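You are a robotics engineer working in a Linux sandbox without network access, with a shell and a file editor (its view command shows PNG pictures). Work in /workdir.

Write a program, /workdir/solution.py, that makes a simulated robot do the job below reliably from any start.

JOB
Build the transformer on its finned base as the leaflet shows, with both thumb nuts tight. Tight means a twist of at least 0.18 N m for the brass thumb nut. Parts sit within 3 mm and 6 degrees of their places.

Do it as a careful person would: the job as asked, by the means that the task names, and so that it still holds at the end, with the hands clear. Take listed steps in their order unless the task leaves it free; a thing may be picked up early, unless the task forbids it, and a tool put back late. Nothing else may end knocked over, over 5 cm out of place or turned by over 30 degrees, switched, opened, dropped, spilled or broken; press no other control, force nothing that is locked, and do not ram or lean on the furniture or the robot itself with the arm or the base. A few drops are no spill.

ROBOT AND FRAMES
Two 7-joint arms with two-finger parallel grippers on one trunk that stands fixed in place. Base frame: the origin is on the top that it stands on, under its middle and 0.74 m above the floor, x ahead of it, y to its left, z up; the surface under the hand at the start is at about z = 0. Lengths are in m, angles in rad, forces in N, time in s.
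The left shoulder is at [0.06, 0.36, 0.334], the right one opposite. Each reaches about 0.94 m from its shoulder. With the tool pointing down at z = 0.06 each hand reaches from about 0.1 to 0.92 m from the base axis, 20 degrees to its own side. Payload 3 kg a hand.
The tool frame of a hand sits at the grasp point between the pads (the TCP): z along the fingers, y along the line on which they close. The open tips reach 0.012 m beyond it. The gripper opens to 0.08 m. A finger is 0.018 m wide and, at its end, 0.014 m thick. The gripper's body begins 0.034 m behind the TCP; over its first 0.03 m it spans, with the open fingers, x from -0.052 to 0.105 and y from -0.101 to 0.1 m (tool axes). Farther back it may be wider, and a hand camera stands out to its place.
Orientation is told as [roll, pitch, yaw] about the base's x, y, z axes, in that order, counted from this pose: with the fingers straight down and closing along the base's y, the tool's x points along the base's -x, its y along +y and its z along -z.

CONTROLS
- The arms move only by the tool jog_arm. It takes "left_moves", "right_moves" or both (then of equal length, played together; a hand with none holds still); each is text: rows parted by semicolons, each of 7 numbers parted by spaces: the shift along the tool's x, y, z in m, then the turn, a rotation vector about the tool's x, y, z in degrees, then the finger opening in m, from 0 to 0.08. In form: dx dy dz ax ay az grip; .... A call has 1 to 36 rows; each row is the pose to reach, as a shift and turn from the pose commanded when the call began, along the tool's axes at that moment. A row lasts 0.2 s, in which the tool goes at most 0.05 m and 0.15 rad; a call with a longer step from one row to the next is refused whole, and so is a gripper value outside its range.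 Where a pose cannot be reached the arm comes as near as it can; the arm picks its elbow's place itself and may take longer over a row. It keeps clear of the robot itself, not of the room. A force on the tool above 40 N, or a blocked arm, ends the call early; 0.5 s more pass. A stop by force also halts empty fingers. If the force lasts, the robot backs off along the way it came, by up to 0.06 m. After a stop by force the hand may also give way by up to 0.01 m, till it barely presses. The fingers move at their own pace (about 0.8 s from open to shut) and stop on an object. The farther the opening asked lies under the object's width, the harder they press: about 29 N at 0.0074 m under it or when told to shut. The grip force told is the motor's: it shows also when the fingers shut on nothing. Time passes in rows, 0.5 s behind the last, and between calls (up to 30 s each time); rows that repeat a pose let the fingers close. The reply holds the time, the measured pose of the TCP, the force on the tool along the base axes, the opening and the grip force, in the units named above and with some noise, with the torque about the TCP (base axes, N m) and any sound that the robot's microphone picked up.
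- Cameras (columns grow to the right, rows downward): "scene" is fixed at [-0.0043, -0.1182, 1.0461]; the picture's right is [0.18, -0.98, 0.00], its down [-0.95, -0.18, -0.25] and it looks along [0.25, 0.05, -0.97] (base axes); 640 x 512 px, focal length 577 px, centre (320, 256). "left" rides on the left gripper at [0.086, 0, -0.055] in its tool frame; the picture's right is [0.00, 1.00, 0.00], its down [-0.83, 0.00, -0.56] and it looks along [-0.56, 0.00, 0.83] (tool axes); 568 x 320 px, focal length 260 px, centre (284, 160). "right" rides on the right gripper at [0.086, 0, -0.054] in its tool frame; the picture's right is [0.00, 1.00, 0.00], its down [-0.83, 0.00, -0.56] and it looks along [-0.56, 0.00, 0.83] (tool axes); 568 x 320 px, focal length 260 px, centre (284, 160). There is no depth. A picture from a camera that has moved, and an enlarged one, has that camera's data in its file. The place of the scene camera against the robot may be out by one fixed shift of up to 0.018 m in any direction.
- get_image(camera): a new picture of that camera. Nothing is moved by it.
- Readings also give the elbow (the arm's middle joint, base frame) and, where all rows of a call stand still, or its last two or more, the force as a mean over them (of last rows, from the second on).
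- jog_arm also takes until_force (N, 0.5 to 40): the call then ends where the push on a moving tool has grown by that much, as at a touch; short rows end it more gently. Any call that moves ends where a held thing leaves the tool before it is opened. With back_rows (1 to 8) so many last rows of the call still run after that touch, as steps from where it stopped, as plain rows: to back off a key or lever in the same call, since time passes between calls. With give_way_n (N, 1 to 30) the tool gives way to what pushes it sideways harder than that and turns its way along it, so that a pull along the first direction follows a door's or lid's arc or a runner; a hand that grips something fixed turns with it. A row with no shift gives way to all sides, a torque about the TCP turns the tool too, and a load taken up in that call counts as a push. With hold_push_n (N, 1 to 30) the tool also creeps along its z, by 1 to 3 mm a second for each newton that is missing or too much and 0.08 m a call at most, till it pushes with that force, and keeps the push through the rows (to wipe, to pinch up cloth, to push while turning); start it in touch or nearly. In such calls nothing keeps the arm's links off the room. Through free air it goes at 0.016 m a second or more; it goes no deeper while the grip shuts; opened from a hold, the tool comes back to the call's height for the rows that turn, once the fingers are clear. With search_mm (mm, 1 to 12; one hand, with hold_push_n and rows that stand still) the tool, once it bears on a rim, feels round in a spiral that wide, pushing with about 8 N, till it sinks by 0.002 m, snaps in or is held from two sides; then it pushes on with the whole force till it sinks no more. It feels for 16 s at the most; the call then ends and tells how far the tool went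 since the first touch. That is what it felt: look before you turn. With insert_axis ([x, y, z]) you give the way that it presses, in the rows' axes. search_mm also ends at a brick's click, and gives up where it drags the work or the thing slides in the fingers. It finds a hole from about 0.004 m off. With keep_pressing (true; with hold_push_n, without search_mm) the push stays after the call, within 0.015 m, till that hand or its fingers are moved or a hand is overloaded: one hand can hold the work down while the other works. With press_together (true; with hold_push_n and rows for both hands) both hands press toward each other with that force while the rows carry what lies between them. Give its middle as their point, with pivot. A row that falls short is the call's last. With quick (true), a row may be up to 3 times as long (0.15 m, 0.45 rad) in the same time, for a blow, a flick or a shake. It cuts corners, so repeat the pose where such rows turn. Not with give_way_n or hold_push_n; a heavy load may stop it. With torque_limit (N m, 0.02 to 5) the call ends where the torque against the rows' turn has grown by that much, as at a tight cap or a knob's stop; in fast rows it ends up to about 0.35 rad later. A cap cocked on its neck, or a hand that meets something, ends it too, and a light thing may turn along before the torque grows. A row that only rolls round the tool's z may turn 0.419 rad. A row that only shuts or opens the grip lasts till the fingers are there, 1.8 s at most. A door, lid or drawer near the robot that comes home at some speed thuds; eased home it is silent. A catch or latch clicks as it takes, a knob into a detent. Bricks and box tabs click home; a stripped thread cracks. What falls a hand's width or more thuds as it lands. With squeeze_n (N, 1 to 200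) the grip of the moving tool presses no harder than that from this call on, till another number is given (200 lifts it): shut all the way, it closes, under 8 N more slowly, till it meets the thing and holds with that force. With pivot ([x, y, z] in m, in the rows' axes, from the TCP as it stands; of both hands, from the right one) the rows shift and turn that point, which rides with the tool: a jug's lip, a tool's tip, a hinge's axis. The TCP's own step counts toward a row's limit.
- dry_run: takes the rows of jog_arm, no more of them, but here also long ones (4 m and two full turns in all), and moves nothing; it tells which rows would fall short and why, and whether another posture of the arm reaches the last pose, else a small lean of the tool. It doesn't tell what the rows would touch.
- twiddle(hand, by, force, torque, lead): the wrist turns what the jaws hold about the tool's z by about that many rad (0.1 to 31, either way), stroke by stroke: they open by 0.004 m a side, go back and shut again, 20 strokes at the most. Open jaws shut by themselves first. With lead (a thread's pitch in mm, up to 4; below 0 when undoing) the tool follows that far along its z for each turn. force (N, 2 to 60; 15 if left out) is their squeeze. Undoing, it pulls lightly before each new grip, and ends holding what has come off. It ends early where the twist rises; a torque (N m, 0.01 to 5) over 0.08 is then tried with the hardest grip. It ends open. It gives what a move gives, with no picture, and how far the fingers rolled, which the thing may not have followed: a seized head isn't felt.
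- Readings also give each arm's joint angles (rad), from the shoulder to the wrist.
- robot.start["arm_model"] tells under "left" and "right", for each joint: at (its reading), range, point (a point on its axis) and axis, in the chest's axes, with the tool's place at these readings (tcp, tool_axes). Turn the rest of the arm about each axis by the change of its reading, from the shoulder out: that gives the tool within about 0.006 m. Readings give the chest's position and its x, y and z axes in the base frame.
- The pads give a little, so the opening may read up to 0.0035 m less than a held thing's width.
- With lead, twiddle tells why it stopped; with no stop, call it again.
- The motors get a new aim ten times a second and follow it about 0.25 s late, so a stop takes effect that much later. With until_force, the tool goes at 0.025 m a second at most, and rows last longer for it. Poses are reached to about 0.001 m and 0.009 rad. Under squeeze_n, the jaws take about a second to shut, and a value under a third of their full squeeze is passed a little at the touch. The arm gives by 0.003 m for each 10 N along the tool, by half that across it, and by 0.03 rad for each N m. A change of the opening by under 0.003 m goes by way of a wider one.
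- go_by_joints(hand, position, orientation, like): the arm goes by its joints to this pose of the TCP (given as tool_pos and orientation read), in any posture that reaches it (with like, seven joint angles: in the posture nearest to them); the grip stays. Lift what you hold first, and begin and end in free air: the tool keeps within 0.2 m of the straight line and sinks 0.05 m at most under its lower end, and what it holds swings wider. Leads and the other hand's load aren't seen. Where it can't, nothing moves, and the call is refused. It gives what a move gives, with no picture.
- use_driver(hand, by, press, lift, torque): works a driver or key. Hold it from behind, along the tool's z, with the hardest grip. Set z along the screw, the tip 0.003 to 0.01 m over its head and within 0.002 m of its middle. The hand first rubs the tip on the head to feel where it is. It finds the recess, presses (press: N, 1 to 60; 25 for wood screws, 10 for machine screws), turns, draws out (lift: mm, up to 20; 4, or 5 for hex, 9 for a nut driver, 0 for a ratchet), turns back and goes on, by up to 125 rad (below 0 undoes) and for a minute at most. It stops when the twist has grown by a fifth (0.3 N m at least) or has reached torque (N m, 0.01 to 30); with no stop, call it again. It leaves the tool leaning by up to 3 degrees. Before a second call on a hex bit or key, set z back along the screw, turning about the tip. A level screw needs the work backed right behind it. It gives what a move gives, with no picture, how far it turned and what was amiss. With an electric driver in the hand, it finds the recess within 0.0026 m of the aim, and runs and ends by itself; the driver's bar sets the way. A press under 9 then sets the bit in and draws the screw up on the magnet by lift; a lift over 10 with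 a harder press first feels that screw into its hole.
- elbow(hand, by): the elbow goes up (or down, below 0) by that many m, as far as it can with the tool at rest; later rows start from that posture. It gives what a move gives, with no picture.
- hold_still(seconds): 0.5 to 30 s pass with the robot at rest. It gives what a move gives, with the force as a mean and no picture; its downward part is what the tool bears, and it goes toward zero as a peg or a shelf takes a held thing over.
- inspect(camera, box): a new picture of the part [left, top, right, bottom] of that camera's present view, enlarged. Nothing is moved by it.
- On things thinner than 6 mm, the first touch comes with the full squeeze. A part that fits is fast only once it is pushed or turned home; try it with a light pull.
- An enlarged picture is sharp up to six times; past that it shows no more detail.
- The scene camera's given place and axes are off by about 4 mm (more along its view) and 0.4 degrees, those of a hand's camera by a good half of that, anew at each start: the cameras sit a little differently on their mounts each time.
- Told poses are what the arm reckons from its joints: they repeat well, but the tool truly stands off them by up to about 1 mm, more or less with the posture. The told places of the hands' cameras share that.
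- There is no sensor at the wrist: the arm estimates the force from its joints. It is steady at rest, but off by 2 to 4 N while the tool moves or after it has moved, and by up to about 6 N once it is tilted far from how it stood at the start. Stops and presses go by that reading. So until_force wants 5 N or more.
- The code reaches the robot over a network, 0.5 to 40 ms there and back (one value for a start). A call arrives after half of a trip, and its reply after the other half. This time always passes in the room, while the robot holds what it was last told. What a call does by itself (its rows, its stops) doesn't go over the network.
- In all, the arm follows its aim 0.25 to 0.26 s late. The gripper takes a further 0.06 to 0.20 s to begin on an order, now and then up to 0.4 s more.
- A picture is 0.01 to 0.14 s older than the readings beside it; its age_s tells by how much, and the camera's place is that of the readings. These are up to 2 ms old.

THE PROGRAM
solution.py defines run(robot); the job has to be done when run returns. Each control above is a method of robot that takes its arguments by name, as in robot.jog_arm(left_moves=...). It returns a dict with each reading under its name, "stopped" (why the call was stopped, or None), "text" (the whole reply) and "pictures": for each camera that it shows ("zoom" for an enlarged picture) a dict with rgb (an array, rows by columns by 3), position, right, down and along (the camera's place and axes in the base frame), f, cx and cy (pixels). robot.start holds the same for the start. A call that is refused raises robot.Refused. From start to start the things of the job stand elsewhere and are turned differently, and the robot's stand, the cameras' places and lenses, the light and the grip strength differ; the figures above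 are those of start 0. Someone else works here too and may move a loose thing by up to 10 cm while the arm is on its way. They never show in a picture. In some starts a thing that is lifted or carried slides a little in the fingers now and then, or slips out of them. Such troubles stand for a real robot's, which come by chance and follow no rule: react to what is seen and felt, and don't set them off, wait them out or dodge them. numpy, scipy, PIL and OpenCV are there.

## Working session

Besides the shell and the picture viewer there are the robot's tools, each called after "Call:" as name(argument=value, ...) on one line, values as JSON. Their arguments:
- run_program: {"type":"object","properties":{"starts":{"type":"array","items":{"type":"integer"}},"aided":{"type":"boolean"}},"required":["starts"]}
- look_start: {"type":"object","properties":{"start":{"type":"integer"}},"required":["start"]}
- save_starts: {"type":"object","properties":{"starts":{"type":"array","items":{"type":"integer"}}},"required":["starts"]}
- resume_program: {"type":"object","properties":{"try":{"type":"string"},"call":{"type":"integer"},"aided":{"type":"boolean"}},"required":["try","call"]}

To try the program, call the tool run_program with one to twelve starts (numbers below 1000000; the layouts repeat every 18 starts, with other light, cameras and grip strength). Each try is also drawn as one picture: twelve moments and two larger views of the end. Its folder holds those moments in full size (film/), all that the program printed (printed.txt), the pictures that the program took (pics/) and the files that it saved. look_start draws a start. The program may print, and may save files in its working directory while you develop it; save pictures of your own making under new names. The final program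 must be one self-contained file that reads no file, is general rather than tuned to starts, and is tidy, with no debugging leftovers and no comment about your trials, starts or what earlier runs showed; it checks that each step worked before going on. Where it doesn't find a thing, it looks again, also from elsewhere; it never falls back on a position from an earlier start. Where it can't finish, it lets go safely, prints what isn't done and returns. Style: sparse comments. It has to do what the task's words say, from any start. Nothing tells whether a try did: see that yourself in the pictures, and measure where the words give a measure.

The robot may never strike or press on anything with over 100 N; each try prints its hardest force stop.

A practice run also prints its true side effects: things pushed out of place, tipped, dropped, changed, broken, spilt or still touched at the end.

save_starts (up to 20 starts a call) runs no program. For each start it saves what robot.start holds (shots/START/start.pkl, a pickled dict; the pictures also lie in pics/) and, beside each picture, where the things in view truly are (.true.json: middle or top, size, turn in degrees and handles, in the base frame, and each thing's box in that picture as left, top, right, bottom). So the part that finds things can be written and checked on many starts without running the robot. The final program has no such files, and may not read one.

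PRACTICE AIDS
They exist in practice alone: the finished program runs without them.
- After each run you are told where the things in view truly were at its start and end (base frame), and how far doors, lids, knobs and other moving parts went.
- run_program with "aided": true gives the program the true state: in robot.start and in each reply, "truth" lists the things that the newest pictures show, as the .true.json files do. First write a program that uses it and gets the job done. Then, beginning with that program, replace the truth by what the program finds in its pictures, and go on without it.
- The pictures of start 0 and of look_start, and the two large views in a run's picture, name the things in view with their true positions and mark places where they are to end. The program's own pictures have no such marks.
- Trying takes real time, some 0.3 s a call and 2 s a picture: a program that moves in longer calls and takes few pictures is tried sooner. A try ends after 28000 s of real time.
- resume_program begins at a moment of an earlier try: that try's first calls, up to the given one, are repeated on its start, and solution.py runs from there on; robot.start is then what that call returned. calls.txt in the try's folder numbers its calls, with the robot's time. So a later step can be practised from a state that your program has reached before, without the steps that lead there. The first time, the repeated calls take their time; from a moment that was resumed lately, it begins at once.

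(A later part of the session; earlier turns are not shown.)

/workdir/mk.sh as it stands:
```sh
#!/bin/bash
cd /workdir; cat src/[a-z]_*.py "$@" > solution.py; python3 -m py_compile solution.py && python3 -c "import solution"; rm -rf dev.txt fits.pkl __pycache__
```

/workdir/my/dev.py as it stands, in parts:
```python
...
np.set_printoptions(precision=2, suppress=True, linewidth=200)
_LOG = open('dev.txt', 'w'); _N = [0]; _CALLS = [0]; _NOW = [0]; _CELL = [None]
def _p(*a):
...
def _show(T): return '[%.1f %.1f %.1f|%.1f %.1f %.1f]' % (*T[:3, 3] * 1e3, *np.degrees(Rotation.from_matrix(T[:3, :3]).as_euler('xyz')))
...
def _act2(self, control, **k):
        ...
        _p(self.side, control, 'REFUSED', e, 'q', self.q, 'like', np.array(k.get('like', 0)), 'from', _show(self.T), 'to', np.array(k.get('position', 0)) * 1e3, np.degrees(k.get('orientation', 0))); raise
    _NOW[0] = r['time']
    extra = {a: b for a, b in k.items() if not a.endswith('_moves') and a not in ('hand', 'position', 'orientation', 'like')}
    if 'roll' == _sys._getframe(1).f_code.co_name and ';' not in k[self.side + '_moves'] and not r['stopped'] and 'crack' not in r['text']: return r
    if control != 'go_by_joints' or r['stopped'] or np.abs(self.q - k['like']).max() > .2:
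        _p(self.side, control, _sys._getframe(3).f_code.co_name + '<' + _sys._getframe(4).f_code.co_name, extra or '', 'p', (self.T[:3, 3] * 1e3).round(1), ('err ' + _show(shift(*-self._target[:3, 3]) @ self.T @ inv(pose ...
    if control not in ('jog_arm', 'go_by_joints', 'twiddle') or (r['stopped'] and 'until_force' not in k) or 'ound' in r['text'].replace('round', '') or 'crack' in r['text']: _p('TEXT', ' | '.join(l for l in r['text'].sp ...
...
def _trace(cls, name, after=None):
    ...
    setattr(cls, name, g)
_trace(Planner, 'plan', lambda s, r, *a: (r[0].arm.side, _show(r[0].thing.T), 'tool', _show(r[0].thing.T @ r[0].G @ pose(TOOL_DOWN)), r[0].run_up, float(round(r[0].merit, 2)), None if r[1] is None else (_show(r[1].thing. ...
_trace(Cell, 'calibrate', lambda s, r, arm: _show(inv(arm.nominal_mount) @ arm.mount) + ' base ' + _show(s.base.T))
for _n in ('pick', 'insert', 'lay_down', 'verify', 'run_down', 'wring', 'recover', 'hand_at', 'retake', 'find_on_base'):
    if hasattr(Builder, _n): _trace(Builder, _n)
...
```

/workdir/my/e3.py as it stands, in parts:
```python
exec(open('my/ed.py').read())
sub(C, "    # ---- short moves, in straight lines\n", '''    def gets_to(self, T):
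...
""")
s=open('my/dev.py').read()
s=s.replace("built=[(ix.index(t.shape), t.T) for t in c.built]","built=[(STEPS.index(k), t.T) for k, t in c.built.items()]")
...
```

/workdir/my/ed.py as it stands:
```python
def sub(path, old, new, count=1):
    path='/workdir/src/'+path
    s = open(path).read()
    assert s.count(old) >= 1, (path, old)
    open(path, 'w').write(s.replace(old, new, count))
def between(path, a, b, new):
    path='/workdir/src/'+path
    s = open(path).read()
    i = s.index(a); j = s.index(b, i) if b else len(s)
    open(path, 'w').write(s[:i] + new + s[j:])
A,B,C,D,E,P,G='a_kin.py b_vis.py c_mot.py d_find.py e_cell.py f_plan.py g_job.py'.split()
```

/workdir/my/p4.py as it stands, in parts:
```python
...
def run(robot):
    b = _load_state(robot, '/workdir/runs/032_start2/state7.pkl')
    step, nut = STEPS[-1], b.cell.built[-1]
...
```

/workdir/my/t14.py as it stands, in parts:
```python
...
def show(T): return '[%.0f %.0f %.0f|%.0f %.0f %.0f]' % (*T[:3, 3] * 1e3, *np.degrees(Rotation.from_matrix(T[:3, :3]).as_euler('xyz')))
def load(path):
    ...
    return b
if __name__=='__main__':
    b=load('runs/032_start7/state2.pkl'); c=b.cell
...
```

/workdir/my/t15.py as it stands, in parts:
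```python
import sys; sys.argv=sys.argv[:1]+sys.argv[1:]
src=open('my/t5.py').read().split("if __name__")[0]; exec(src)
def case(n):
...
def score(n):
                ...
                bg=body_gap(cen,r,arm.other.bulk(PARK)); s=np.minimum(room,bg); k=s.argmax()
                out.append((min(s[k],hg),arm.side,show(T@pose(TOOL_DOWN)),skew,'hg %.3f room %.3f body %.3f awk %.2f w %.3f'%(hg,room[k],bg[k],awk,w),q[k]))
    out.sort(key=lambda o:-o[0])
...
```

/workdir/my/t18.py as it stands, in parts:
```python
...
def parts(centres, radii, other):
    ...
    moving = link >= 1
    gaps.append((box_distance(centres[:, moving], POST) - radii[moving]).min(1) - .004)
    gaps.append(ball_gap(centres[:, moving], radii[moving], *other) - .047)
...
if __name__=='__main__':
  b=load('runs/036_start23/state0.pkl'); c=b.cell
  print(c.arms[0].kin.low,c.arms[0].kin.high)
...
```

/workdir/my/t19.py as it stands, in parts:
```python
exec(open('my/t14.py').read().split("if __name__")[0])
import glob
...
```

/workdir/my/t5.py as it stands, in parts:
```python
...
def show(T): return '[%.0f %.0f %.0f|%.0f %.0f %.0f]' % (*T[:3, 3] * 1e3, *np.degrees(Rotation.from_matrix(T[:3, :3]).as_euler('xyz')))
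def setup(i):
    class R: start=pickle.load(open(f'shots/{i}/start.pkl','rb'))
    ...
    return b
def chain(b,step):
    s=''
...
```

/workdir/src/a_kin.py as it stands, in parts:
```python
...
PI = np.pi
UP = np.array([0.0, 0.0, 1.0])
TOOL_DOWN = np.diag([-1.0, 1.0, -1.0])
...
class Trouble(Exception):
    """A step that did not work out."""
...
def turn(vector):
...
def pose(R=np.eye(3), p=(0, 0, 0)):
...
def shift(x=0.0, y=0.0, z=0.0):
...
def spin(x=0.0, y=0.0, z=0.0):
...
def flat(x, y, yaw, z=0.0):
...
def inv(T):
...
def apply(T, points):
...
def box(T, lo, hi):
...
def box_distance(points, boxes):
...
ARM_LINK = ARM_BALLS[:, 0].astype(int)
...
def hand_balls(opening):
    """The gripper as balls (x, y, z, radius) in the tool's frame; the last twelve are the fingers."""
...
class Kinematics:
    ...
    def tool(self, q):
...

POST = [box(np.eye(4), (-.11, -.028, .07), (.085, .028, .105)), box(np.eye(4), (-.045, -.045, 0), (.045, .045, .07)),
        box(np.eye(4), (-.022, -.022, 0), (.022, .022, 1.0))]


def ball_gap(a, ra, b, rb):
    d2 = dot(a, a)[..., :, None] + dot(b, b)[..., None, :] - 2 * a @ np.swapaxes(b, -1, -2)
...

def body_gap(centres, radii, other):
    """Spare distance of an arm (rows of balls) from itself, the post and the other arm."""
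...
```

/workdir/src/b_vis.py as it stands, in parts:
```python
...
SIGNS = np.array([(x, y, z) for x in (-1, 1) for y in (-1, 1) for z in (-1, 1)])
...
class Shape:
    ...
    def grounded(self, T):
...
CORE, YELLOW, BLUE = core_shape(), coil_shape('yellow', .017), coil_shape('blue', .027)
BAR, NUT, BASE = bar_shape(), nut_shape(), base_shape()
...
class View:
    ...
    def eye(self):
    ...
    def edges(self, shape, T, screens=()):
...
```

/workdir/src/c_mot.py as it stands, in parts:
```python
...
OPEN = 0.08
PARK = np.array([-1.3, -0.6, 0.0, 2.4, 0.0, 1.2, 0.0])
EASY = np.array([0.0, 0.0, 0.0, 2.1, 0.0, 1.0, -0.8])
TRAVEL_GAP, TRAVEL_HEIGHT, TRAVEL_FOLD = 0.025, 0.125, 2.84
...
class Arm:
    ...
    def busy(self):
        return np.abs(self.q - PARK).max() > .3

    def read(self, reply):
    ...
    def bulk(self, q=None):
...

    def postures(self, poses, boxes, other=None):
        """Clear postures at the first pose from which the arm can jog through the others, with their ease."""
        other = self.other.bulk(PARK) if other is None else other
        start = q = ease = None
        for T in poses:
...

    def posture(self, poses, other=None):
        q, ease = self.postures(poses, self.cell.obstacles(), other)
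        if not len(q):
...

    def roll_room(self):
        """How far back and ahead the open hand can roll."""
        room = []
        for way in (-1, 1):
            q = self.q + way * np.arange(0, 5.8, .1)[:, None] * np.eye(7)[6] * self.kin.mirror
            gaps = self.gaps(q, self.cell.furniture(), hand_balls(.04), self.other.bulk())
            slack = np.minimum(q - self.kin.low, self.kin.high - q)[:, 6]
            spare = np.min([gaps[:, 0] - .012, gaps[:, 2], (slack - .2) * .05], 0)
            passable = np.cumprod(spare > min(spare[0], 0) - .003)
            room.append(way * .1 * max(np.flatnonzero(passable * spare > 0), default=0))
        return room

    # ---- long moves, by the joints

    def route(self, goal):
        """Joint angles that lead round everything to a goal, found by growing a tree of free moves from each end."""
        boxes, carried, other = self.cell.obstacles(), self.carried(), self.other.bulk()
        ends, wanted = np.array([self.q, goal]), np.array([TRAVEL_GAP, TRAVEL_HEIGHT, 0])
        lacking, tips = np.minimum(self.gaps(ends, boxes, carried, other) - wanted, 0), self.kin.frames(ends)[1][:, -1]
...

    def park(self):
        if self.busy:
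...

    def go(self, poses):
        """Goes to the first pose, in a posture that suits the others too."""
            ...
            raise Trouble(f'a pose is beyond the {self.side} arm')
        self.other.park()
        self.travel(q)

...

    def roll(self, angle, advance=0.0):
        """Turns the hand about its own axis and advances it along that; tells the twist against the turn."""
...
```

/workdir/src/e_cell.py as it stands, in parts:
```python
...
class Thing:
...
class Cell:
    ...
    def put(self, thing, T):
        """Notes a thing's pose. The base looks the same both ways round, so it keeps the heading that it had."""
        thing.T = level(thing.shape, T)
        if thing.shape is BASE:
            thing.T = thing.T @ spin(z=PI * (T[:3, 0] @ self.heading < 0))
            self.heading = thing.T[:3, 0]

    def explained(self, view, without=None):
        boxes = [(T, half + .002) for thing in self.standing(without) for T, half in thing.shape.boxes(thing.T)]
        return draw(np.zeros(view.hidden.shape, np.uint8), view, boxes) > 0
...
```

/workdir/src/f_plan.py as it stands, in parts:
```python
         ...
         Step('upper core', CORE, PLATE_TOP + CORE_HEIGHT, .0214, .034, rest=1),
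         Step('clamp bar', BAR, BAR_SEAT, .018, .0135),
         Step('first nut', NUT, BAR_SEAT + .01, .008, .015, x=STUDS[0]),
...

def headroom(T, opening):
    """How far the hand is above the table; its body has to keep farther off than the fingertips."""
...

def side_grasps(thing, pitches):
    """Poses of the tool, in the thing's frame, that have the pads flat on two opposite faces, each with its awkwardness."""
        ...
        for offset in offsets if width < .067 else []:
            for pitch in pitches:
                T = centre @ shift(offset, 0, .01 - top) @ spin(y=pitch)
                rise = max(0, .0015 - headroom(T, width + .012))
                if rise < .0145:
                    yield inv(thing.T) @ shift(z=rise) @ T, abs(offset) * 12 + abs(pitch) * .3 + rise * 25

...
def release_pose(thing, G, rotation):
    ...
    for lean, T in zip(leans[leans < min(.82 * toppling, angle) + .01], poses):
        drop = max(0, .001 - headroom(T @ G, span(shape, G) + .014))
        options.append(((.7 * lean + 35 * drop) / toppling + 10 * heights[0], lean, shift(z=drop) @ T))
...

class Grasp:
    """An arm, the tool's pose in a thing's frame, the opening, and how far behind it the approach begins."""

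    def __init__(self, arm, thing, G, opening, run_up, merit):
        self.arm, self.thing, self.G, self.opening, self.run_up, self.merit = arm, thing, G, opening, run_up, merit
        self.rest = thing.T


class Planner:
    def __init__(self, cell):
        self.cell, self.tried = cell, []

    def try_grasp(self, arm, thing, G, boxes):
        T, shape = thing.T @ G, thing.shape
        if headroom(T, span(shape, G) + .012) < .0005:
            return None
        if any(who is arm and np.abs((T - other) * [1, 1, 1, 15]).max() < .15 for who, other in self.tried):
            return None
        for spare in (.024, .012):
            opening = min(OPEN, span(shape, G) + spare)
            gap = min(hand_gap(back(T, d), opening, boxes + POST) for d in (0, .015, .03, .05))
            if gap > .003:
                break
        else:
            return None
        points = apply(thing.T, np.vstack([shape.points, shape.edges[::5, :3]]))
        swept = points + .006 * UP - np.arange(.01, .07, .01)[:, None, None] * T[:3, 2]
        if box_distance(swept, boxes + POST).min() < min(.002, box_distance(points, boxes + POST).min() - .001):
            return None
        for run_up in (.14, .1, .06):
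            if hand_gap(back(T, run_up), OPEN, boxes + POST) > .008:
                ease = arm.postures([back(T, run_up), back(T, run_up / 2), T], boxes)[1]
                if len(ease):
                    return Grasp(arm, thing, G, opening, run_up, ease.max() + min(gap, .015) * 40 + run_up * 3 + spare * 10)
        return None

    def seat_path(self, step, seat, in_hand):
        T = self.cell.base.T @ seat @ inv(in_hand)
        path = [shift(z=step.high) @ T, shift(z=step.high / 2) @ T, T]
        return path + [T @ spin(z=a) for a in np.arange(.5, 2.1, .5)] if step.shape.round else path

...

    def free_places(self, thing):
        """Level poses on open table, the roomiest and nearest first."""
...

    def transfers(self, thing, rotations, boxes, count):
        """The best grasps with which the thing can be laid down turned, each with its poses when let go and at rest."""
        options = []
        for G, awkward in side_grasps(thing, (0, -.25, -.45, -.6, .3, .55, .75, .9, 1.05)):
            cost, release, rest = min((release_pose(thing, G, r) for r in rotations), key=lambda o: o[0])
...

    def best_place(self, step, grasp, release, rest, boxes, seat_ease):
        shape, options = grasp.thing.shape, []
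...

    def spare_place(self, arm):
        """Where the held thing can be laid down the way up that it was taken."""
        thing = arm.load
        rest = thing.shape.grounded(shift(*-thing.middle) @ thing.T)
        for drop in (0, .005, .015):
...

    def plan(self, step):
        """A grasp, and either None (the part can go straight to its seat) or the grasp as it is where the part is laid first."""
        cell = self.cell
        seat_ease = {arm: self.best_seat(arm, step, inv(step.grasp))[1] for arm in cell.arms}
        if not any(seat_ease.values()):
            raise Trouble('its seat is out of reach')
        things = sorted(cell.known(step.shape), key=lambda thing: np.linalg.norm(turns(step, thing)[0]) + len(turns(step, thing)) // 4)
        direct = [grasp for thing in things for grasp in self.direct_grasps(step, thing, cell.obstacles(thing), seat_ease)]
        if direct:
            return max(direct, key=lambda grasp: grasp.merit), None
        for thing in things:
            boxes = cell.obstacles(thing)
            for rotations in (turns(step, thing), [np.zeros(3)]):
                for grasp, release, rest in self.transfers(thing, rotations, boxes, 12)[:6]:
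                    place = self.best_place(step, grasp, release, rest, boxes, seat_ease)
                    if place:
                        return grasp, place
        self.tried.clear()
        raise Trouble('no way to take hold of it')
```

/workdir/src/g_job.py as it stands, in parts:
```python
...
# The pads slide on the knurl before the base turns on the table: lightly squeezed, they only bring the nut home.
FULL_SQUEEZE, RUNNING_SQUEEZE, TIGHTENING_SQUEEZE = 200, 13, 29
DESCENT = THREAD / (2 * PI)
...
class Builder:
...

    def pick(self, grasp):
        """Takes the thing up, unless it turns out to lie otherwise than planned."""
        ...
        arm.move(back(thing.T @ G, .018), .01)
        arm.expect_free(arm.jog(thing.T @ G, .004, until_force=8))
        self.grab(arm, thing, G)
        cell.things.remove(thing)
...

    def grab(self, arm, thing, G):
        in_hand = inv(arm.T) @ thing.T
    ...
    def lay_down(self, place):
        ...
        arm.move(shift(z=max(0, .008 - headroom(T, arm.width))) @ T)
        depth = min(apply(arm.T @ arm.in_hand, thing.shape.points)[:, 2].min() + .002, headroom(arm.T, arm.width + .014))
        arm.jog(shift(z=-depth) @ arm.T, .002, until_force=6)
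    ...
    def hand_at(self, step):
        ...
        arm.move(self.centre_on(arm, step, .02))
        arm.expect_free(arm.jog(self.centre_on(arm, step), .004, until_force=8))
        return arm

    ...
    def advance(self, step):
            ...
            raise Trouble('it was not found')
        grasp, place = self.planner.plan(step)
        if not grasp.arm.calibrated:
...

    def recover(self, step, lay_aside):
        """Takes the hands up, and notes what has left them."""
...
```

```bash
cd /workdir && cat > my/e4.py <<'EOF'
exec(open('my/ed.py').read())
# --- kinematics
between(A, "POST = [box(", "def ball_gap", '''POST = [box(np.eye(4), (-.11, -.027, .074), (.08, .027, .102)), box(np.eye(4), (-.045, -.045, 0), (.045, .045, .07)),
        box(np.eye(4), (-.022, -.022, 0), (.022, .022, 1.0)), box(np.eye(4), (-.1, -.2, .98), (.08, .06, 1.3))]


''')
# --- motion
sub(C, "PARK = np.array([-1.3, -0.6, 0.0, 2.4, 0.0, 1.2, 0.0])", "PARK = np.array([-1.3, -0.3, 0.0, 2.05, 0.0, 1.6, 0.0])")
sub(C, "return np.abs(self.q - PARK).max() > .3\n", "return np.abs(self.q - PARK)[1:].max() > .3\n")
between(C, "    def postures(self, poses, boxes, other=None):", "        start = q = ease = None", '''    def postures(self, poses, boxes):
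        """Clear postures at the first pose from which the arm can jog through the others, with their ease."""
        other = self.other.bulk(self.other.parking(poses[-1]))
''')
sub(C, '''    def posture(self, poses, other=None):
        q, ease = self.postures(poses, self.cell.obstacles(), other)''', '''    def posture(self, poses):
        q, ease = self.postures(poses, self.cell.obstacles())''')
between(C, "    def roll_room(self):", "    # ---- long moves", '''    def roll_room(self):
        """How far back and ahead the open hand can roll."""
        angles = np.arange(-58, 59) * .1
        q = self.q + angles[:, None] * np.eye(7)[6] * self.kin.mirror
        gaps = self.gaps(q, self.cell.furniture(), hand_balls(.04), self.other.bulk())[:, ::2] - [.012, 0]
        gaps -= np.minimum(gaps.max(0) - .002, 0)
        slack = np.minimum(q - self.kin.low, self.kin.high - q)[:, 6]
        spare = np.minimum(gaps.min(1), (slack - .2) * .05)
        room = []
        for way in (-1, 1):
            passable = np.cumprod(spare[58::way] > min(spare[58], 0) - .003)
            room.append(way * .1 * max(np.flatnonzero(passable * spare[58::way] > 0), default=0))
        return room

''')
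sub(C, "np.array([TRAVEL_GAP, TRAVEL_HEIGHT, 0])", "np.array([TRAVEL_GAP, TRAVEL_HEIGHT, .01])")
between(C, "    def park(self):", "    def go(self, poses):", '''    def parking(self, T):
        """The posture that leaves the other hand the most room at a pose: the shoulder is narrowest from behind."""
        x, y, _ = T[:3, 3] - self.kin.shoulder
        if np.hypot(x, y) < .33:
            return np.r_[np.clip(np.arctan2(self.kin.mirror * y, x) - PI, -2.7, PARK[0]), PARK[1:]]
        return PARK if self.busy else self.q

    def park(self, q=PARK):
        if np.abs(self.q - q).max() > .15:
            self.travel(q)

''')
sub(C, "        self.other.park()\n", "        self.other.park(self.other.parking(poses[-1]))\n")
# --- cell
sub(E, '''        thing.T = level(thing.shape, T)
        if thing.shape is BASE:
            thing.T = thing.T @ spin(z=PI * (T[:3, 0] @ self.heading < 0))
            self.heading = thing.T[:3, 0]
''', '''        if thing.shape is BASE:
            thing.T = level(BASE, T) @ spin(z=PI * (T[:3, 0] @ self.heading < 0))
            self.heading = thing.T[:3, 0]
        else:
            thing.T = thing.shape.grounded(level(thing.shape, T))
''')
# --- planning
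sub(P, "Step('clamp bar', BAR, BAR_SEAT, .018, .0135)", "Step('clamp bar', BAR, BAR_SEAT, .018, .0145)")
between(P, "def headroom(T, opening):", "def side_grasps", '''def tip_height(T, opening):
    return apply(T, SIGNS * [.009, opening / 2 + .012, .012])[:, 2].min()


def headroom(T, opening):
    """How far the hand is above the table; its body has to keep farther off than the fingertips."""
    balls = hand_balls(opening)
    return min(tip_height(T, opening), (apply(T, balls[:, :3])[:, 2] - balls[:, 3] - .003 * (balls[:, 2] < -.03)).min())


''')
sub(P, "def side_grasps(thing, pitches):", "def side_grasps(thing):")
sub(P, "for pitch in pitches:", "for pitch in (0, -.25, -.45, -.6, .3, .55, .75, .9, 1.05):")
sub(P, '''                rise = max(0, .0015 - headroom(T, width + .012))
                if rise < .0145:
''', '''                rise = max(0, .0025 - headroom(T, width + .012))
                if tip_height(T, width) + rise < thing.corners[:, 2].max() - .006:
''')
sub(P, "drop = max(0, .001 - headroom(T @ G, span(shape, G) + .014))", "drop = max(0, .002 - headroom(T @ G, span(shape, G) + .014))")
between(P, "class Grasp:", "    def seat_path", '''class Grasp:
    """An arm, the tool's pose in a thing's frame, the opening, and how far behind it the approach begins."""

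    def __init__(self, arm, thing, G, opening, run_up, merit):
        self.arm, self.thing, self.G, self.opening, self.run_up, self.merit = arm, thing, G, opening, run_up, merit
        self.rest = thing.T     # where the thing settles, if it is let go in this grasp
        self.place = None       # the grasp as it is where the thing is to be laid down first
        self.slide = None       # how the thing is to be drawn over the table instead

    def path(self):
        T = self.thing.T @ self.G
        onward = [] if self.slide is None else [shift(*self.slide / 2) @ T, shift(*self.slide) @ T]
        return [back(T, self.run_up), back(T, self.run_up / 2), T, *onward]


def stays_clear(thing, shifts, boxes, gap):
    """Whether a thing that is shifted in some ways keeps a gap from all boxes, or at least the gap that it has."""
    points = apply(thing.T, np.vstack([thing.shape.points, thing.shape.edges[::5, :3]]))
    return box_distance(points + shifts[:, None], boxes).min() > min(gap, box_distance(points, boxes).min() - .001)


class Planner:
    def __init__(self, cell):
        self.cell, self.tried, self.least_ease = cell, [], 0.0

    def try_grasp(self, arm, thing, G, boxes, width=None):
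        T, width = thing.T @ G, width or span(thing.shape, G)
        if headroom(T, width + .012) < .0015:
            return None
        if any(who is arm and np.abs((T - other) * [1, 1, 1, 15]).max() < .15 for who, other in self.tried):
            return None
        for spare in (.024, .012):
            opening = min(OPEN, width + spare)
            gap = min(hand_gap(back(T, d), opening, boxes + POST) for d in (0, .015, .03, .05))
            if gap > .003:
                break
        else:
            return None
        if hand_gap(T, opening, thing.shape.boxes(thing.T)) < .002:
            return None
        if not stays_clear(thing, .006 * UP - np.arange(.01, .07, .01)[:, None] * T[:3, 2], boxes + POST, .002):
            return None
        for run_up in (.14, .1, .06):
            grasp = Grasp(arm, thing, G, opening, run_up, min(gap, .015) * 40 + run_up * 3 + spare * 10)
            if hand_gap(back(T, run_up), OPEN, boxes + POST) > .008:
                ease = arm.postures(grasp.path(), boxes)[1].max(initial=0)
                if ease > self.least_ease:
                    grasp.merit += ease
                    return grasp
        return None

''')
sub(P, "side_grasps(thing, (0, -.25, -.45, -.6, .3, .55, .75, .9, 1.05))", "side_grasps(thing)")
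between(P, "    def free_places(self, thing):", "    def transfers", '''    def room(self, thing, points):
        feet = [box(shift(*arm.kin.shoulder[:2]), (-.1, -.1, 0), (.1, .1, .3)) for arm in self.cell.arms]
        return box_distance(points, self.cell.obstacles(thing) + POST + feet) - np.linalg.norm(thing.shape.size) / 2

    def free_places(self, thing):
        """Level poses on open table, the roomiest and nearest first."""
        grid = np.array([(x, y, .01) for x in np.arange(.2, .53, .04) for y in np.arange(-.45, .46, .05)])
        room = self.room(thing, grid)
        merit = np.minimum(room, .1) * 6 - np.linalg.norm(grid - thing.middle, axis=1) * .3 - np.linalg.norm(grid - [.34, 0, 0], axis=1) * .5
        return [flat(*grid[i, :2], yaw) for i in np.argsort(-merit)[:14] if room[i] > .015 for yaw in np.arange(8) * PI / 4]

''')
between(P, "    def best_place(", "    def spare_place", '''    def prospect(self, step, thing, boxes, seat_ease):
        """The merit of the best way to go on with a thing that has been laid somewhere, or None."""
        rotations = turns(step, thing)
        if np.linalg.norm(rotations[0]) < .1:
            onward = self.direct_grasps(step, thing, boxes, seat_ease)
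        else:
            onward = [grasp for grasp, _, _ in self.transfers(thing, rotations, boxes, 1)]
        return max((grasp.merit for grasp in onward), default=None)

    def best_place(self, step, grasp, release, rest, boxes, seat_ease):
        shape, options = grasp.thing.shape, []
        for T in self.free_places(grasp.thing):
            there = self.try_grasp(grasp.arm, Thing(shape, T @ release), grasp.G, boxes)
            merit = there and self.prospect(step, Thing(shape, T @ rest), boxes, seat_ease)
            if merit is not None:
                there.merit, there.rest = there.merit + merit, T @ rest
                options.append(there)
            if len(options) > 4:
                break
        return max(options, key=lambda g: g.merit, default=None)

    def relay(self, step, thing, seat_ease):
        """A grasp for laying the thing down elsewhere, turned the right way up if that can be done."""
        boxes = self.cell.obstacles(thing)
        for rotations in (turns(step, thing), [np.zeros(3)]):
            for grasp, release, rest in self.transfers(thing, rotations, boxes, 12)[:6]:
                grasp.place = self.best_place(step, grasp, release, rest, boxes, seat_ease)
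                if grasp.place:
                    return grasp
        return None

    def pinches(self, thing, boxes):
        """Grasps that meet the thing askew: enough to draw it over the table, not to carry it."""
        own, found = thing.shape.boxes(thing.T), []
        for G, awkward in side_grasps(thing):
            for skew in (-.8, -.55, -.3, .3, .55, .8):
                T = pose(turn([0, 0, skew]) @ (thing.T @ G)[:3, :3], (thing.T @ G)[:3, 3])
                widths = (w for w in np.arange(span(thing.shape, G), .069, .003) if hand_gap(T, w + .002, own) > 0)
                width = next(widths, None)
                for arm in self.cell.arms if width else ():
                    grasp = self.try_grasp(arm, thing, inv(thing.T) @ T, boxes, width)
                    if grasp:
                        grasp.merit -= awkward + .5 * abs(skew)
                        found.append(grasp)
        return sorted(found, key=lambda grasp: -grasp.merit)

    def draw_out(self, step, thing, seat_ease):
        """A pinch with a slide that brings the thing to where it can be grasped."""
        boxes = self.cell.obstacles(thing)
        slides = np.array([(d * np.cos(a), d * np.sin(a), 0) for a in np.arange(16) * PI / 8 for d in (.04, .07, .1, .14)])
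        ends, shares = thing.middle + slides, np.linspace(.1, 1, 10)[:, None]
        merit = np.minimum(self.room(thing, ends), .06) * 6 - np.linalg.norm(ends - [.32, 0, 0], axis=1) - np.linalg.norm(slides, axis=1) * .5
        slides = [s for s in slides[np.argsort(-merit)] if stays_clear(thing, shares * s, boxes + POST, .012)][:10]
        pinches = self.pinches(thing, boxes)[:12]
        for slide in slides if pinches else ():
            there = Thing(thing.shape, shift(*slide) @ thing.T)
            if self.prospect(step, there, boxes, seat_ease) is None and not self.transfers(there, [np.zeros(3)], boxes, 1):
                continue
            for grasp in pinches:
                grasp.slide, T = slide, thing.T @ grasp.G
                sweep = [shift(*s) @ T for s in shares * slide] + [back(there.T @ grasp.G, d) for d in (.02, .04, .06)]
                if (min(hand_gap(P, grasp.opening, boxes + POST) for P in sweep) > .003
                        and grasp.arm.postures(grasp.path() + sweep[-1:], boxes)[1].max(initial=0) > self.least_ease):
                    return grasp
        return None

''')
sub(P, '''        thing = arm.load
        rest = thing''', '''        thing, self.least_ease = arm.load, 0.0
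        rest = thing''')
between(P, "    def plan(self, step):", None, '''    def plan(self, step):
        """The next grasp for a step. Going by way of another place is better than straining the arm."""
        cell = self.cell
        seat_ease = {arm: self.best_seat(arm, step, inv(step.grasp))[1] for arm in cell.arms}
        if not any(seat_ease.values()):
            raise Trouble('its seat is out of reach')
        things = sorted(cell.known(step.shape), key=lambda thing: np.linalg.norm(turns(step, thing)[0]) + len(turns(step, thing)) // 4)
        for self.least_ease in (.4, .15, 0.0):
            direct = [grasp for thing in things for grasp in self.direct_grasps(step, thing, cell.obstacles(thing), seat_ease)]
            if direct:
                return max(direct, key=lambda grasp: grasp.merit)
            for way in (self.relay, self.draw_out):
                for thing in things:
                    grasp = way(step, thing, seat_ease)
                    if grasp:
                        return grasp
        self.tried.clear()
        raise Trouble('no way to take hold of it')
''')
# --- job
between(G, "    def pick(self, grasp):", "    def grab(", '''    def reach_for(self, grasp):
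        """Brings the open hand round the thing, unless that turns out to lie otherwise than planned."""
        cell, arm, thing, G = self.cell, grasp.arm, grasp.thing, grasp.G
        self.planner.tried.append((arm, thing.T @ G))
        arm.go(grasp.path())
        arm.grip = grasp.opening
        cell.observe(arm)
        if thing not in cell.things or not cell.identify(arm, thing):
            return False
        if hand_gap(thing.T @ G, grasp.opening, cell.obstacles(thing)) < 0:
            return False
        arm.move(back(thing.T @ G, .035))
        cell.refit(arm, thing)
        arm.move(back(thing.T @ G, .018), .01)
        arm.feel_to(thing.T @ G)
        return True

    def pick(self, grasp):
        arm = grasp.arm
        self.grab(arm, grasp.thing, grasp.G)
        self.cell.things.remove(grasp.thing)
        arm.expect_free(arm.jog(shift(z=.006) @ back(arm.T, grasp.run_up - .006), .02))
        self.planner.tried.clear()
        self.check_load(arm)
        if grasp.place:
            self.lay_down(grasp.place)

    def drag(self, grasp):
        arm, thing = grasp.arm, grasp.thing
        arm.set_grip(0, squeeze_n=LIGHT_SQUEEZE)
        if arm.width < .004:
            raise Trouble(f'the {thing.shape.name} is not in the grip')
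        before = arm.T
        arm.jog(shift(*grasp.slide + .001 * UP) @ arm.T, .005, until_force=10)
        thing.T = shift(*(arm.T - before)[:2, 3]) @ thing.T
        arm.set_grip(grasp.opening)
        arm.jog(shift(z=.01) @ back(arm.T, .06), .02)
        self.cell.identify(arm, thing)

''')
sub(G, "RUNNING_SQUEEZE", "LIGHT_SQUEEZE", 9)
sub(G, "headroom(arm.T, arm.width + .014))", "headroom(arm.T, arm.width + .014) - .002)")
sub(G, "        arm.expect_free(arm.jog(thing.T @ G, .004, until_force=8))\n", "        arm.feel_to(thing.T @ G)\n")
sub(G, "        arm.expect_free(arm.jog(self.centre_on(arm, step), .004, until_force=8))\n", "        arm.feel_to(self.centre_on(arm, step))\n")
between(G, "        grasp, place = self.planner.plan(step)", "    def recover", '''        grasp = self.planner.plan(step)
        if not grasp.arm.calibrated:
            cell.calibrate(grasp.arm)
        elif self.reach_for(grasp):
            (self.pick if grasp.slide is None else self.drag)(grasp)

''')
sub(C, "    def roll(self, angle", '''    def feel_to(self, target):
        """Goes gently to a pose; a touch at the very end is only the table, and the hand eases off it."""
        touched = self.jog(target, .004, until_force=8)['stopped']
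        if np.linalg.norm(self.T[:3, 3] - target[:3, 3]) > .0035:
            raise Trouble(f'the {self.side} hand did not get there')
        if touched:
            self.jog(shift(z=.0015) @ self.T)

    def roll(self, angle''')
s=open('my/dev.py').read()
i=s.index("_trace(Planner, 'plan'"); j=s.index("_trace(Cell")
s=s[:i]+'''_trace(Planner, 'plan', lambda s, r, *a: (r.arm.side, _show(r.thing.T), 'tool', _show(r.thing.T @ r.G @ pose(TOOL_DOWN)), r.run_up, float(round(r.merit, 2)), 'least', s.least_ease, r.slide, None if r.place is None else (_show(r.place.thing.T), 'tool', _show(r.place.thing.T @ r.G @ pose(TOOL_DOWN)))))
'''+s[j:]
s=s.replace("for _n in ('pick',","for _n in ('reach_for', 'drag', 'pick',")
s=s.replace("    _NOW[0] = r['time']\n","    _NOW[0] = r['time']\n    if control == 'go_by_joints': print('GO', self.side, *np.round(k['like'], 2), '|', *np.round(self.q - k['like'], 2), file=_GO); _GO.flush()\n")
s=s.replace("_LOG = open(","_GO = open('go.txt', 'w'); _LOG = open(")
s=s.replace("""'F', np.array(r[self.side + '_force']),""","""'F', np.array(r[self.side + '_force']), 'q', self.q,""")
open('my/dev.py','w').write(s)
EOF
python3 my/e4.py && sed -i 's/rm -rf dev.txt/rm -rf go.txt dev.txt/' mk.sh
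cat > my/t20.py <<'EOF'
exec(open('my/t14.py').read().split("if __name__")[0])
import glob
t5=open('my/t5.py').read(); exec(t5[t5.index('def setup'):t5.index('def chain')])
def layout(n):
    if n in (1,2,5,17):
        b=load({1:'runs/036_start19',2:'runs/032_start2',5:'runs/036_start23',17:'runs/036_start35'}[n]+'/state0.pkl')
    else: b=setup(n)
    for a in b.cell.arms: a.calibrated=True; a.T=a.kin.tool(a.q)
    return b
def goto(arm,poses):
    q=arm.posture(poses)
    if q is None: raise Trouble('beyond')
    o=arm.other; pq=o.parking(poses[-1])
    if np.abs(o.q-pq).max()>.15: o.route(pq); o.q=pq
    n=len(arm.route(q)); arm.q=q; return n
def chain(b,step,routes=False):
    s=''
    for _ in range(5):
        g=b.planner.plan(step); p=b.planner
        s+=g.arm.side[0]+'%.1f'%g.merit+('' if p.least_ease>.3 else '!%.2f'%p.least_ease)
        if routes: s+='/%d'%goto(g.arm,g.path())
        if g.slide is not None:
            s+='(drag %s by %s)'%(show(g.thing.T@g.G@pose(TOOL_DOWN)),g.slide[:2].round(2)); g.thing.T=shift(*g.slide)@g.thing.T; continue
        pl=g.place
        if pl is None:
            seat,e=p.best_seat(g.arm,step,inv(step.grasp)); s+='' if e>.5 else '~%.2f'%e
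            if routes:
                b.cell.things.remove(g.thing); g.arm.load=g.thing; g.arm.in_hand=inv(g.G)
                try: s+='/%d'%goto(g.arm,p.seat_path(step,seat,inv(step.grasp)))
                finally: g.arm.load=None; b.cell.things.append(g.thing)
            return g.thing,s
        s+='(%s -> %s)'%(show(g.thing.T@g.G@pose(TOOL_DOWN)),show(pl.thing.T@g.G@pose(TOOL_DOWN))) if step is not STEPS[0] and step is not STEPS[3] or abs((g.thing.T@g.G)[2,2])>.9 else '(turn)'
        g.thing.T=pl.rest
    raise Trouble('loop '+s)
def whole(b,routes=False):
    c=b.cell; out=[]; t=time.time()
    for step in STEPS:
        try:
            if not c.known(step.shape): out.append('-'); continue
            th,s=chain(b,step,routes)
            c.things.remove(th); c.built[step]=Thing(step.shape,step.seat); out.append(s)
        except Trouble as e: out.append('FAIL(%s: %s)'%(step.name,e))
    return ' | '.join(out)+' %.0fs'%(time.time()-t)
def one(i): return '%d: '%i+whole(layout(i),True)
if __name__=='__main__':
    from multiprocessing import Pool
    with Pool(2) as p:
        for o in p.imap(one,[int(a) for a in sys.argv[1:]] or range(18)): print(o,flush=True)
EOF
OMP_NUM_THREADS=1 timeout 570 python3 my/t20.py
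```

```text
0: r3.1/2/3 | r2.0/2([262 293 14|0 0 140] -> [240 150 14|0 0 140])l2.8/2/2 | l3.5/1/1 | l3.5/1/1 | r1.3/1([217 -516 17|0 32 -24] -> [240 100 17|0 32 66])l2.7/4/3 | l3.0/1/1 | r2.3/2/4 25s
1: r2.0/2([189 60 23|0 0 -163] -> [240 100 23|0 0 -163])l3.3/3/1 | l3.5/1/1 | l3.5/2/1 | l3.4/2/1 | l3.5/1/1 | l3.5/1/1 | l1.7/2([238 -350 16|0 -14 150] -> [324 -2 16|0 -14 150])l3.5/1/1 11s
2: r1.9/2([400 299 23|-0 0 -82] -> [520 -300 23|-0 0 -37])r3.5/2/2 | r3.5/1/1 | r1.8/2([210 267 17|-0 -26 109] -> [202 145 17|-0 -26 109])r3.5/2/1 | r3.5/2/3 | r1.2/2([355 31 17|-0 32 -4] -> [360 -350 17|-0 32 -4])l3.2/2/4 | l3.4/3/2 | l3.5/2/2 21s
3: l1.0/1(turn)r3.3/2/1 | FAIL(yellow coil: no way to take hold of it) | r3.5/1/1 | l2.0/2([215 -165 22|0 0 -178] -> [200 -100 22|0 0 -133])r2.5/2/1 | l1.4/2(drag [336 15 14|0 0 48] by [-0.1 -0.1])r2.9/2/2 | r2.9/2/2 | r0.8/4([7 -164 17|0 17 36] -> [284 -97 17|0 17 36])r3.3/4/1 134s
4: l2.9/1/2 | l2.9/3/2 | l3.0/3/2 | l3.1/1/1 | l1.4/2([488 -270 17|0 -26 -31] -> [280 100 17|0 -26 104])l3.3/1/1 | l3.5/1/1 | l3.5/1/1 10s
5: r3.2/2/2 | r3.3/2/2 | r2.7/1/1 | r3.4/1/1 | r3.4/1/1 | r2.3/2~0.23/3 | r2.9/5/2 45s
6: r3.0/2/1 | r1.9/1([148 137 14|0 0 27] -> [320 350 14|0 0 27])r3.5/2/1 | r1.4/2([130 221 17|0 -26 112] -> [330 346 17|0 -26 157])r3.5/2/1 | r2.7/2/2 | l1.6/2([137 -158 14|0 0 -93] -> [240 -150 14|0 0 -3])r2.8/2/2 | r3.5/2/2 | r3.3/2/2 33s
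7: r3.3/4/1 | r3.5/2/1 | r1.3/4([12 108 17|0 -14 -123] -> [290 302 17|0 -14 -168])r3.5/5/1 | l2.0/2([141 -87 22|0 0 164] -> [200 -100 22|0 0 -61])r2.5/2/2 | l0.3/2([40 -117 14|0 0 103] -> [159 -75 14|0 0 148])r2.7/2/4 | r1.6/2([425 -212 17|0 -26 53] -> [200 -100 17|0 -26 -172])l2.9/3/2 | r2.7/2/4 90s
8: l3.2/1/1 | r3.3/2/1 | r2.8/1/2 | r3.5/2/2 | r1.2/2([184 17 17|0 43 84] -> [200 -100 17|0 43 -6])l3.0/2/3 | r3.3/1/1 | r3.5/2/2 15s
9: l3.3/1/1 | l3.5/2/1 | l3.5/1/1 | l3.5/1/1 | l3.5/1/1 | l3.5/1/2 | l3.5/1/1 4s
10: l1.6/2([215 -171 23|0 -26 -173] -> [355 -246 18|0 53 142])r1.6/2([360 -250 17|0 -26 142] -> [323 -252 19|-0 53 -38])l3.3/3/1 | r3.3/2/2 | r2.1/2([240 322 17|0 -14 -171] -> [280 200 17|0 -14 -171])r3.5/1/2 | r-0.0!0.00/2(turn)r1.5/2([280 200 17|-0 -14 12] -> [321 347 21|0 56 -78])r3.5/2/1 | r3.0/3/3 | r3.4/1/1 | r0.9/1([178 -273 17|0 52 40] -> [283 -254 17|0 52 -50])l3.3/3/1 84s
11: l2.9/3/1 | r3.3/2/1 | l2.6/4/2 | l3.5/2/1 | l3.3/2/2 | l3.5/1/1 | l3.5/2/1 19s
12: l3.3/2/1 | r3.2/2/2 | r2.1/1([244 315 17|0 -14 131] -> [320 250 17|0 -14 131])r3.5/1/1 | l3.3/2/2 | l3.5/2/3 | l3.2/1/1 | l2.7/2/2 20s
13: r3.2/1/1 | r3.5/1/2 | r2.8/1/2 | r3.5/1/1 | l0.6/2([177 -218 16|0 -14 -155] -> [364 -230 16|0 -14 -155])l3.5/1/1 | l3.5/1/2 | l3.5/2/2 12s
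14: l3.2/1/1 | l3.4/1/1 | l3.0/2/2 | l3.5/1/1 | l2.8/2/2 | l3.5/1/1 | l1.8/1([293 -47 16|0 -14 -79] -> [320 50 16|0 -14 101])l3.5/1/1 8s
15: r2.0/2([115 124 22|0 0 -100] -> [359 195 22|0 0 -100])r3.5/2/1 | r3.4/2/2 | r2.1/3([509 245 17|0 0 -60] -> [315 201 17|0 0 -15])r3.5/2/3 | r3.5/1/1 | l3.3/2/1 | l3.5/1/1 | l1.3/1([185 -246 16|0 -14 -150] -> [324 -198 16|0 -14 -150])l3.5/1/2 31s
16: r3.3/2/1 | r3.5/1/1 | r3.5/1/1 | r3.2/1/1 | r1.1/3([206 -216 17|0 43 115] -> [320 -300 17|0 43 -65])l3.1/2/3 | l3.5/3/3 | l3.2/2/2 18s
17: l1.3/1(turn)r3.3/2/1 | r1.9/1([176 195 15|0 0 133] -> [400 350 14|0 0 133])r3.5/1/1 | r3.5/1/1 | r3.4/4/3 | r0.0/2(drag [161 -257 17|0 52 37] by [0.   0.07])r0.2/1([161 -187 17|0 43 -9] -> [359 -372 17|0 43 36])r3.1/2/2 | l3.3/2/2 | l3.4/2/3 67s
```

```bash
cd /workdir && cat > my/e5.py <<'EOF'
exec(open('my/ed.py').read())
sub(A, "        box(np.eye(4), (-.022, -.022, 0), (.022, .022, 1.0)), box(np.eye(4), (-.1, -.2, .98), (.08, .06, 1.3))]\n",
 "        box(np.eye(4), (-.022, -.022, 0), (.022, .022, 1.0))]\nBEHIND_POST = [box(np.eye(4), (-1, -.01, 0), (0, .01, 1.0)), box(np.eye(4), (-1, -.2, .98), (.08, .06, 2))]\n")
sub(A, "box_distance(centres[:, moving], POST)", "box_distance(centres[:, moving], POST + BEHIND_POST)")
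EOF
python3 my/e5.py; cat > my/t21.py <<'EOF'
exec(open('my/t20.py').read().split("if __name__")[0])
exec(open('my/t18.py').read().split("if __name__")[0].split('\n',1)[1])
def case(n):
    if n==0:
        b=layout(3); c=b.cell; th=c.known(YELLOW)[0]; c.things.remove(c.known(CORE)[0]); c.built={s:Thing(s.shape,s.seat) for s in STEPS[:1]}
    if n==1:
        b=layout(7); c=b.cell; th=c.known(BLUE)[0]; c.things=[t for t in c.things if t.shape is not YELLOW]; c.built={s:Thing(s.shape,s.seat) for s in STEPS[:2]}
    if n==2:
        b=layout(10); c=b.cell; th=min(c.known(CORE),key=lambda t:t.middle[0]); c.things=[t for t in c.things if t.shape in (BASE,BAR,NUT) or t is th]; c.built={s:Thing(s.shape,s.seat) for s in STEPS[:3]}
    return b,c,th
def score(n):
    b,c,th=case(n); boxes=c.obstacles(th); out=[]; own=th.shape.boxes(th.T)
    for G,awk in side_grasps(th):
        for skew in (0,.3,-.3,.55,-.55,.8,-.8):
            T=th.T@G; T=pose(turn([0,0,skew])@T[:3,:3],T[:3,3])
            w=next((w for w in np.arange(span(th.shape,G),.069,.003) if hand_gap(T,w+.002,own)>0),None)
            if w is None: continue
            w+=.012
            hg=min(hand_gap(back(T,d),w,boxes+POST) for d in (0,.015,.03,.05))
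            for arm in c.arms:
                q=arm.kin.postures(T); q=q[(q[:,3]<2.92)&(q[:,3]>.6)]
                if not len(q): continue
                cen,r=arm.kin.balls(q,hand_balls(w)); links=slice(np.searchsorted(ARM_LINK,2),len(ARM_LINK))
                room=(np.minimum(box_distance(cen[:,links],boxes),cen[:,links,2])-r[links]).min(1)-.02
                o=arm.other.bulk(arm.other.parking(T))
                bg=body_gap(cen,r,o); s=np.minimum(np.minimum(room,bg),arm.kin.slack(q)/12); k=s.argmax()
                out.append((min(s[k],hg+.005),arm.side,show(T@pose(TOOL_DOWN)),skew,'hg %.3f room %.3f body %.3f awk %.2f w %.3f'%(hg,room[k],bg[k],awk,w),q[k].round(2),parts(cen[k:k+1],r,o)[0]))
    out.sort(key=lambda o:-o[0])
    return ' '.join('%s%s'%(t.shape.name,show(t.T)) for t in c.things)+'\n'+'\n'.join(' '.join(map(str,(round(o[0],4),*o[1:]))) for o in out[:10])
if __name__=='__main__':
    from multiprocessing import Pool
    with Pool(2) as p:
        for o in p.imap(score,range(3)): print(o,'\n',flush=True)
EOF
OMP_NUM_THREADS=1 python3 my/t21.py
```

```text
Traceback (most recent call last):
  File "/workdir/my/t21.py", line 1, in <module>
    exec(open('my/t20.py').read().split("if __name__")[0])
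    ~~~~^^^^^^^^^^^^^^^^^^^^^^^^^^^^^^^^^^^^^^^^^^^^^^^^^^
  File "<string>", line 1
    exec(open('my/t14.py').read().split("
                                        ^
SyntaxError: unterminated string literal (detected at line 1)
```

```bash
cd /workdir && sed -i '1s/.*/exec(open("my\/t20.py").read().rsplit("if __name__",1)[0])/; 2s/.*/exec(open("my\/t18.py").read().rsplit("if __name__",1)[0].split("\\n",1)[1])/' my/t21.py && OMP_NUM_THREADS=1 python3 my/t21.py
```

```text
base[205 100 0|0 0 104] yellow coil[131 256 0|0 0 167] blue coil[278 235 0|0 0 46] core[215 -165 32|-180 0 -88] clamp bar[336 15 0|0 0 -86] nut[338 -203 0|0 0 -174] nut[3 -167 0|0 0 66]
-0.0046 left [128 241 17|0 -26 94] 0.3 hg -0.007 room 0.010 body -0.005 awk 0.57 w 0.061 [ 1.17  0.58  0.18  2.65  2.71 -0.4   0.29] [-0.005  0.043  0.125  0.159  0.014  0.223]
-0.0058 left [141 254 17|0 -26 150] -0.3 hg -0.001 room 0.013 body -0.006 awk 0.52 w 0.070 [ 0.09  0.71  0.79  2.72  2.32 -0.48  1.17] [-0.006  0.04   0.129  0.161  0.098  0.327]
-0.008 left [128 241 16|-0 -14 94] 0.3 hg 0.007 room 0.029 body -0.008 awk 0.49 w 0.058 [ 1.13  0.42  0.37  2.89  2.21 -0.19  0.93] [-0.008  0.017  0.078  0.168  0.056  0.247]
-0.0084 left [128 241 16|0 -14 109] 0.55 hg 0.003 room 0.025 body -0.008 awk 0.49 w 0.067 [ 0.87  0.44  0.54  2.9   2.13 -0.22  1.17] [-0.008  0.005  0.085  0.17   0.072  0.266]
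-0.0089 left [126 257 17|0 -26 135] -0.55 hg -0.012 room -0.000 body -0.009 awk 0.45 w 0.079 [ 0.6   0.59  0.37  2.67  2.8  -0.38  0.53] [-0.009  0.031  0.121  0.16   0.065  0.299]
-0.009 left [131 256 17|0 -26 135] -0.55 hg -0.014 room 0.010 body -0.005 awk 0.39 w 0.079 [ 1.5   0.71 -0.76  2.78 -2.14 -0.55 -1.06] [-0.005  0.034  0.088  0.162  0.035  0.224]
-0.0098 left [128 241 17|0 43 -86] 0.3 hg -0.015 room -0.008 body -0.010 awk 0.67 w 0.061 [ 0.06  0.49  0.87  2.91 -0.91  0.94  0.45] [-0.01   0.009  0.135  0.172  0.066  0.286]
-0.0107 left [136 255 17|0 -26 135] -0.55 hg -0.016 room 0.008 body -0.002 awk 0.45 w 0.079 [ 1.37  0.66 -0.65  2.73 -2.3  -0.49 -0.91] [-0.002  0.038  0.099  0.165  0.06   0.239]
-0.0107 right [136 255 17|0 -26 135] -0.55 hg -0.016 room 0.003 body -0.009 awk 0.45 w 0.079 [ 0.41  1.16  0.91  1.96 -1.11  0.4  -0.43] [ 0.294  0.277  0.335  0.182  0.068 -0.009]
-0.0109 left [136 255 17|0 -26 150] -0.3 hg 0.000 room 0.018 body -0.011 awk 0.45 w 0.070 [ 1.18  0.63 -0.58  2.75 -2.26 -0.48 -0.83] [-0.011  0.037  0.101  0.165  0.105  0.266] 

base[192 68 0|0 0 -160] core[227 -58 0|0 0 4] blue coil[6 99 0|0 0 -123] core[141 -87 32|180 0 -106] clamp bar[51 -164 0|0 0 103] nut[425 -212 0|0 0 -67] nut[297 -455 0|0 0 -110]
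0.0205 left [12 108 17|0 -14 -123] 0 hg 0.025 room 0.082 body 0.021 awk 0.20 w 0.064 [ 2.08  0.28 -0.17  2.79  2.59  0.2  -2.82] [0.028 0.074 0.068 0.182 0.021 0.269]
0.0195 left [-7 107 17|0 32 130] -0.3 hg 0.023 room 0.068 body 0.019 awk 0.36 w 0.061 [ 0.03 -0.62  2.18  2.74 -2.46  0.07  0.77] [0.026 0.055 0.123 0.173 0.019 0.274]
0.0183 left [2 102 17|0 43 115] -0.55 hg 0.027 room 0.052 body 0.018 awk 0.30 w 0.070 [ 0.24 -0.73  2.19  2.82 -2.5   0.29  0.85] [0.018 0.019 0.1   0.174 0.023 0.282]
0.018 left [-7 107 17|-0 -26 -50] -0.3 hg 0.025 room 0.075 body 0.018 awk 0.32 w 0.061 [-0.14 -0.54  2.26  2.71 -2.6   0.05 -2.34] [0.018 0.059 0.12  0.173 0.021 0.272]
0.0176 left [6 99 17|0 43 115] -0.55 hg 0.023 room 0.052 body 0.018 awk 0.24 w 0.073 [ 0.22 -0.72  2.19  2.82 -2.52  0.31  0.85] [0.02  0.018 0.099 0.174 0.019 0.279]
0.0176 left [2 102 31|-0 -34 -50] -0.3 hg 0.022 room 0.078 body 0.018 awk 0.59 w 0.061 [ 0.04 -0.52  2.07  2.82 -2.21  0.17 -2.74] [0.019 0.051 0.118 0.18  0.018 0.272]
0.0175 left [-7 107 31|-0 -34 -50] -0.3 hg 0.027 room 0.078 body 0.017 awk 0.71 w 0.061 [ 0.13 -0.58  2.05  2.81 -2.22  0.11 -2.66] [0.017 0.051 0.12  0.177 0.023 0.279]
0.0174 left [2 102 17|0 43 130] -0.3 hg 0.021 room 0.052 body 0.017 awk 0.30 w 0.061 [ 0.15 -0.67  2.14  2.82 -2.05  0.23  0.45] [0.017 0.06  0.133 0.18  0.017 0.276]
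0.0165 left [10 96 17|0 43 115] -0.55 hg 0.020 room 0.052 body 0.016 awk 0.30 w 0.073 [ 0.16 -0.68  2.2   2.83 -2.5   0.35  0.77] [0.022 0.018 0.097 0.175 0.016 0.277]
0.0164 left [9 103 17|0 -14 -123] 0 hg 0.020 room 0.082 body 0.016 awk 0.14 w 0.064 [ 2.17  0.29 -0.24  2.79  2.55  0.21 -2.74] [0.033 0.079 0.067 0.18  0.016 0.274] 

base[270 -27 0|0 0 -43] core[81 11 0|0 0 -78] clamp bar[328 -400 0|0 0 3] nut[428 -380 0|0 0 173] nut[174 -276 0|0 0 10]
0.0009 right [85 -10 22|0 52 -61] 0.3 hg 0.005 room 0.042 body 0.001 awk 0.53 w 0.045 [ 2.42  0.61 -0.91  2.86  2.46  1.26  0.37] [0.081 0.063 0.152 0.149 0.001 0.222]
0.0009 left [85 -10 22|0 52 -61] 0.3 hg 0.005 room 0.015 body 0.001 awk 0.53 w 0.045 [-2.52 -0.81 -2.42  2.15 -0.24  1.26  0.53] [0.229 0.252 0.258 0.154 0.001 0.067]
0.0009 right [85 -10 27|-0 60 -61] 0.3 hg 0.005 room 0.028 body 0.001 awk 0.68 w 0.045 [-2.73 -0.52 -2.51  2.78  2.21  0.83 -0.27] [0.066 0.076 0.155 0.183 0.001 0.222]
0.0009 left [85 -10 27|-0 60 -61] 0.3 hg 0.005 room 0.025 body 0.001 awk 0.68 w 0.045 [-2.13 -0.73 -2.8   2.05  0.07  1.41  0.29] [0.229 0.267 0.291 0.154 0.001 0.059]
0.0008 left [85 -10 22|0 52 -46] 0.55 hg 0.005 room 0.003 body 0.001 awk 0.53 w 0.054 [ 0.51  0.79  0.74  2.23 -0.13  1.14  0.61] [0.221 0.214 0.303 0.157 0.001 0.103]
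0.0008 right [85 -10 22|0 52 -46] 0.55 hg 0.005 room 0.016 body 0.001 awk 0.53 w 0.054 [ 2.63 -1.46 -2.41  2.64 -2.02  0.21 -3.46] [0.007 0.029 0.193 0.182 0.001 0.214]
0.0008 right [85 -10 27|0 60 -46] 0.55 hg -0.002 room 0.029 body 0.001 awk 0.68 w 0.054 [-0.46 -1.25  2.12  2.86  2.6   2.    0.61] [0.093 0.092 0.073 0.082 0.001 0.214]
0.0008 left [85 -10 27|0 60 -46] 0.55 hg -0.002 room 0.023 body 0.001 awk 0.68 w 0.054 [1.2  0.66 0.09 2.11 0.37 1.37 0.21] [0.221 0.256 0.315 0.154 0.001 0.099]
0.0001 right [85 -10 22|0 43 -46] 0.55 hg 0.004 room 0.041 body 0.000 awk 0.48 w 0.051 [ 1.39  0.32 -0.06  2.73  2.05  0.72  0.13] [0.116 0.131 0.174 0.186 0.    0.21 ]
0.0001 left [85 -10 22|0 43 -32] 0.8 hg 0.004 room 0.022 body 0.000 awk 0.48 w 0.069 [ 1.4   0.48 -0.08  2.37  0.63  1.    0.21] [0.2   0.209 0.275 0.18  0.    0.115] 
```

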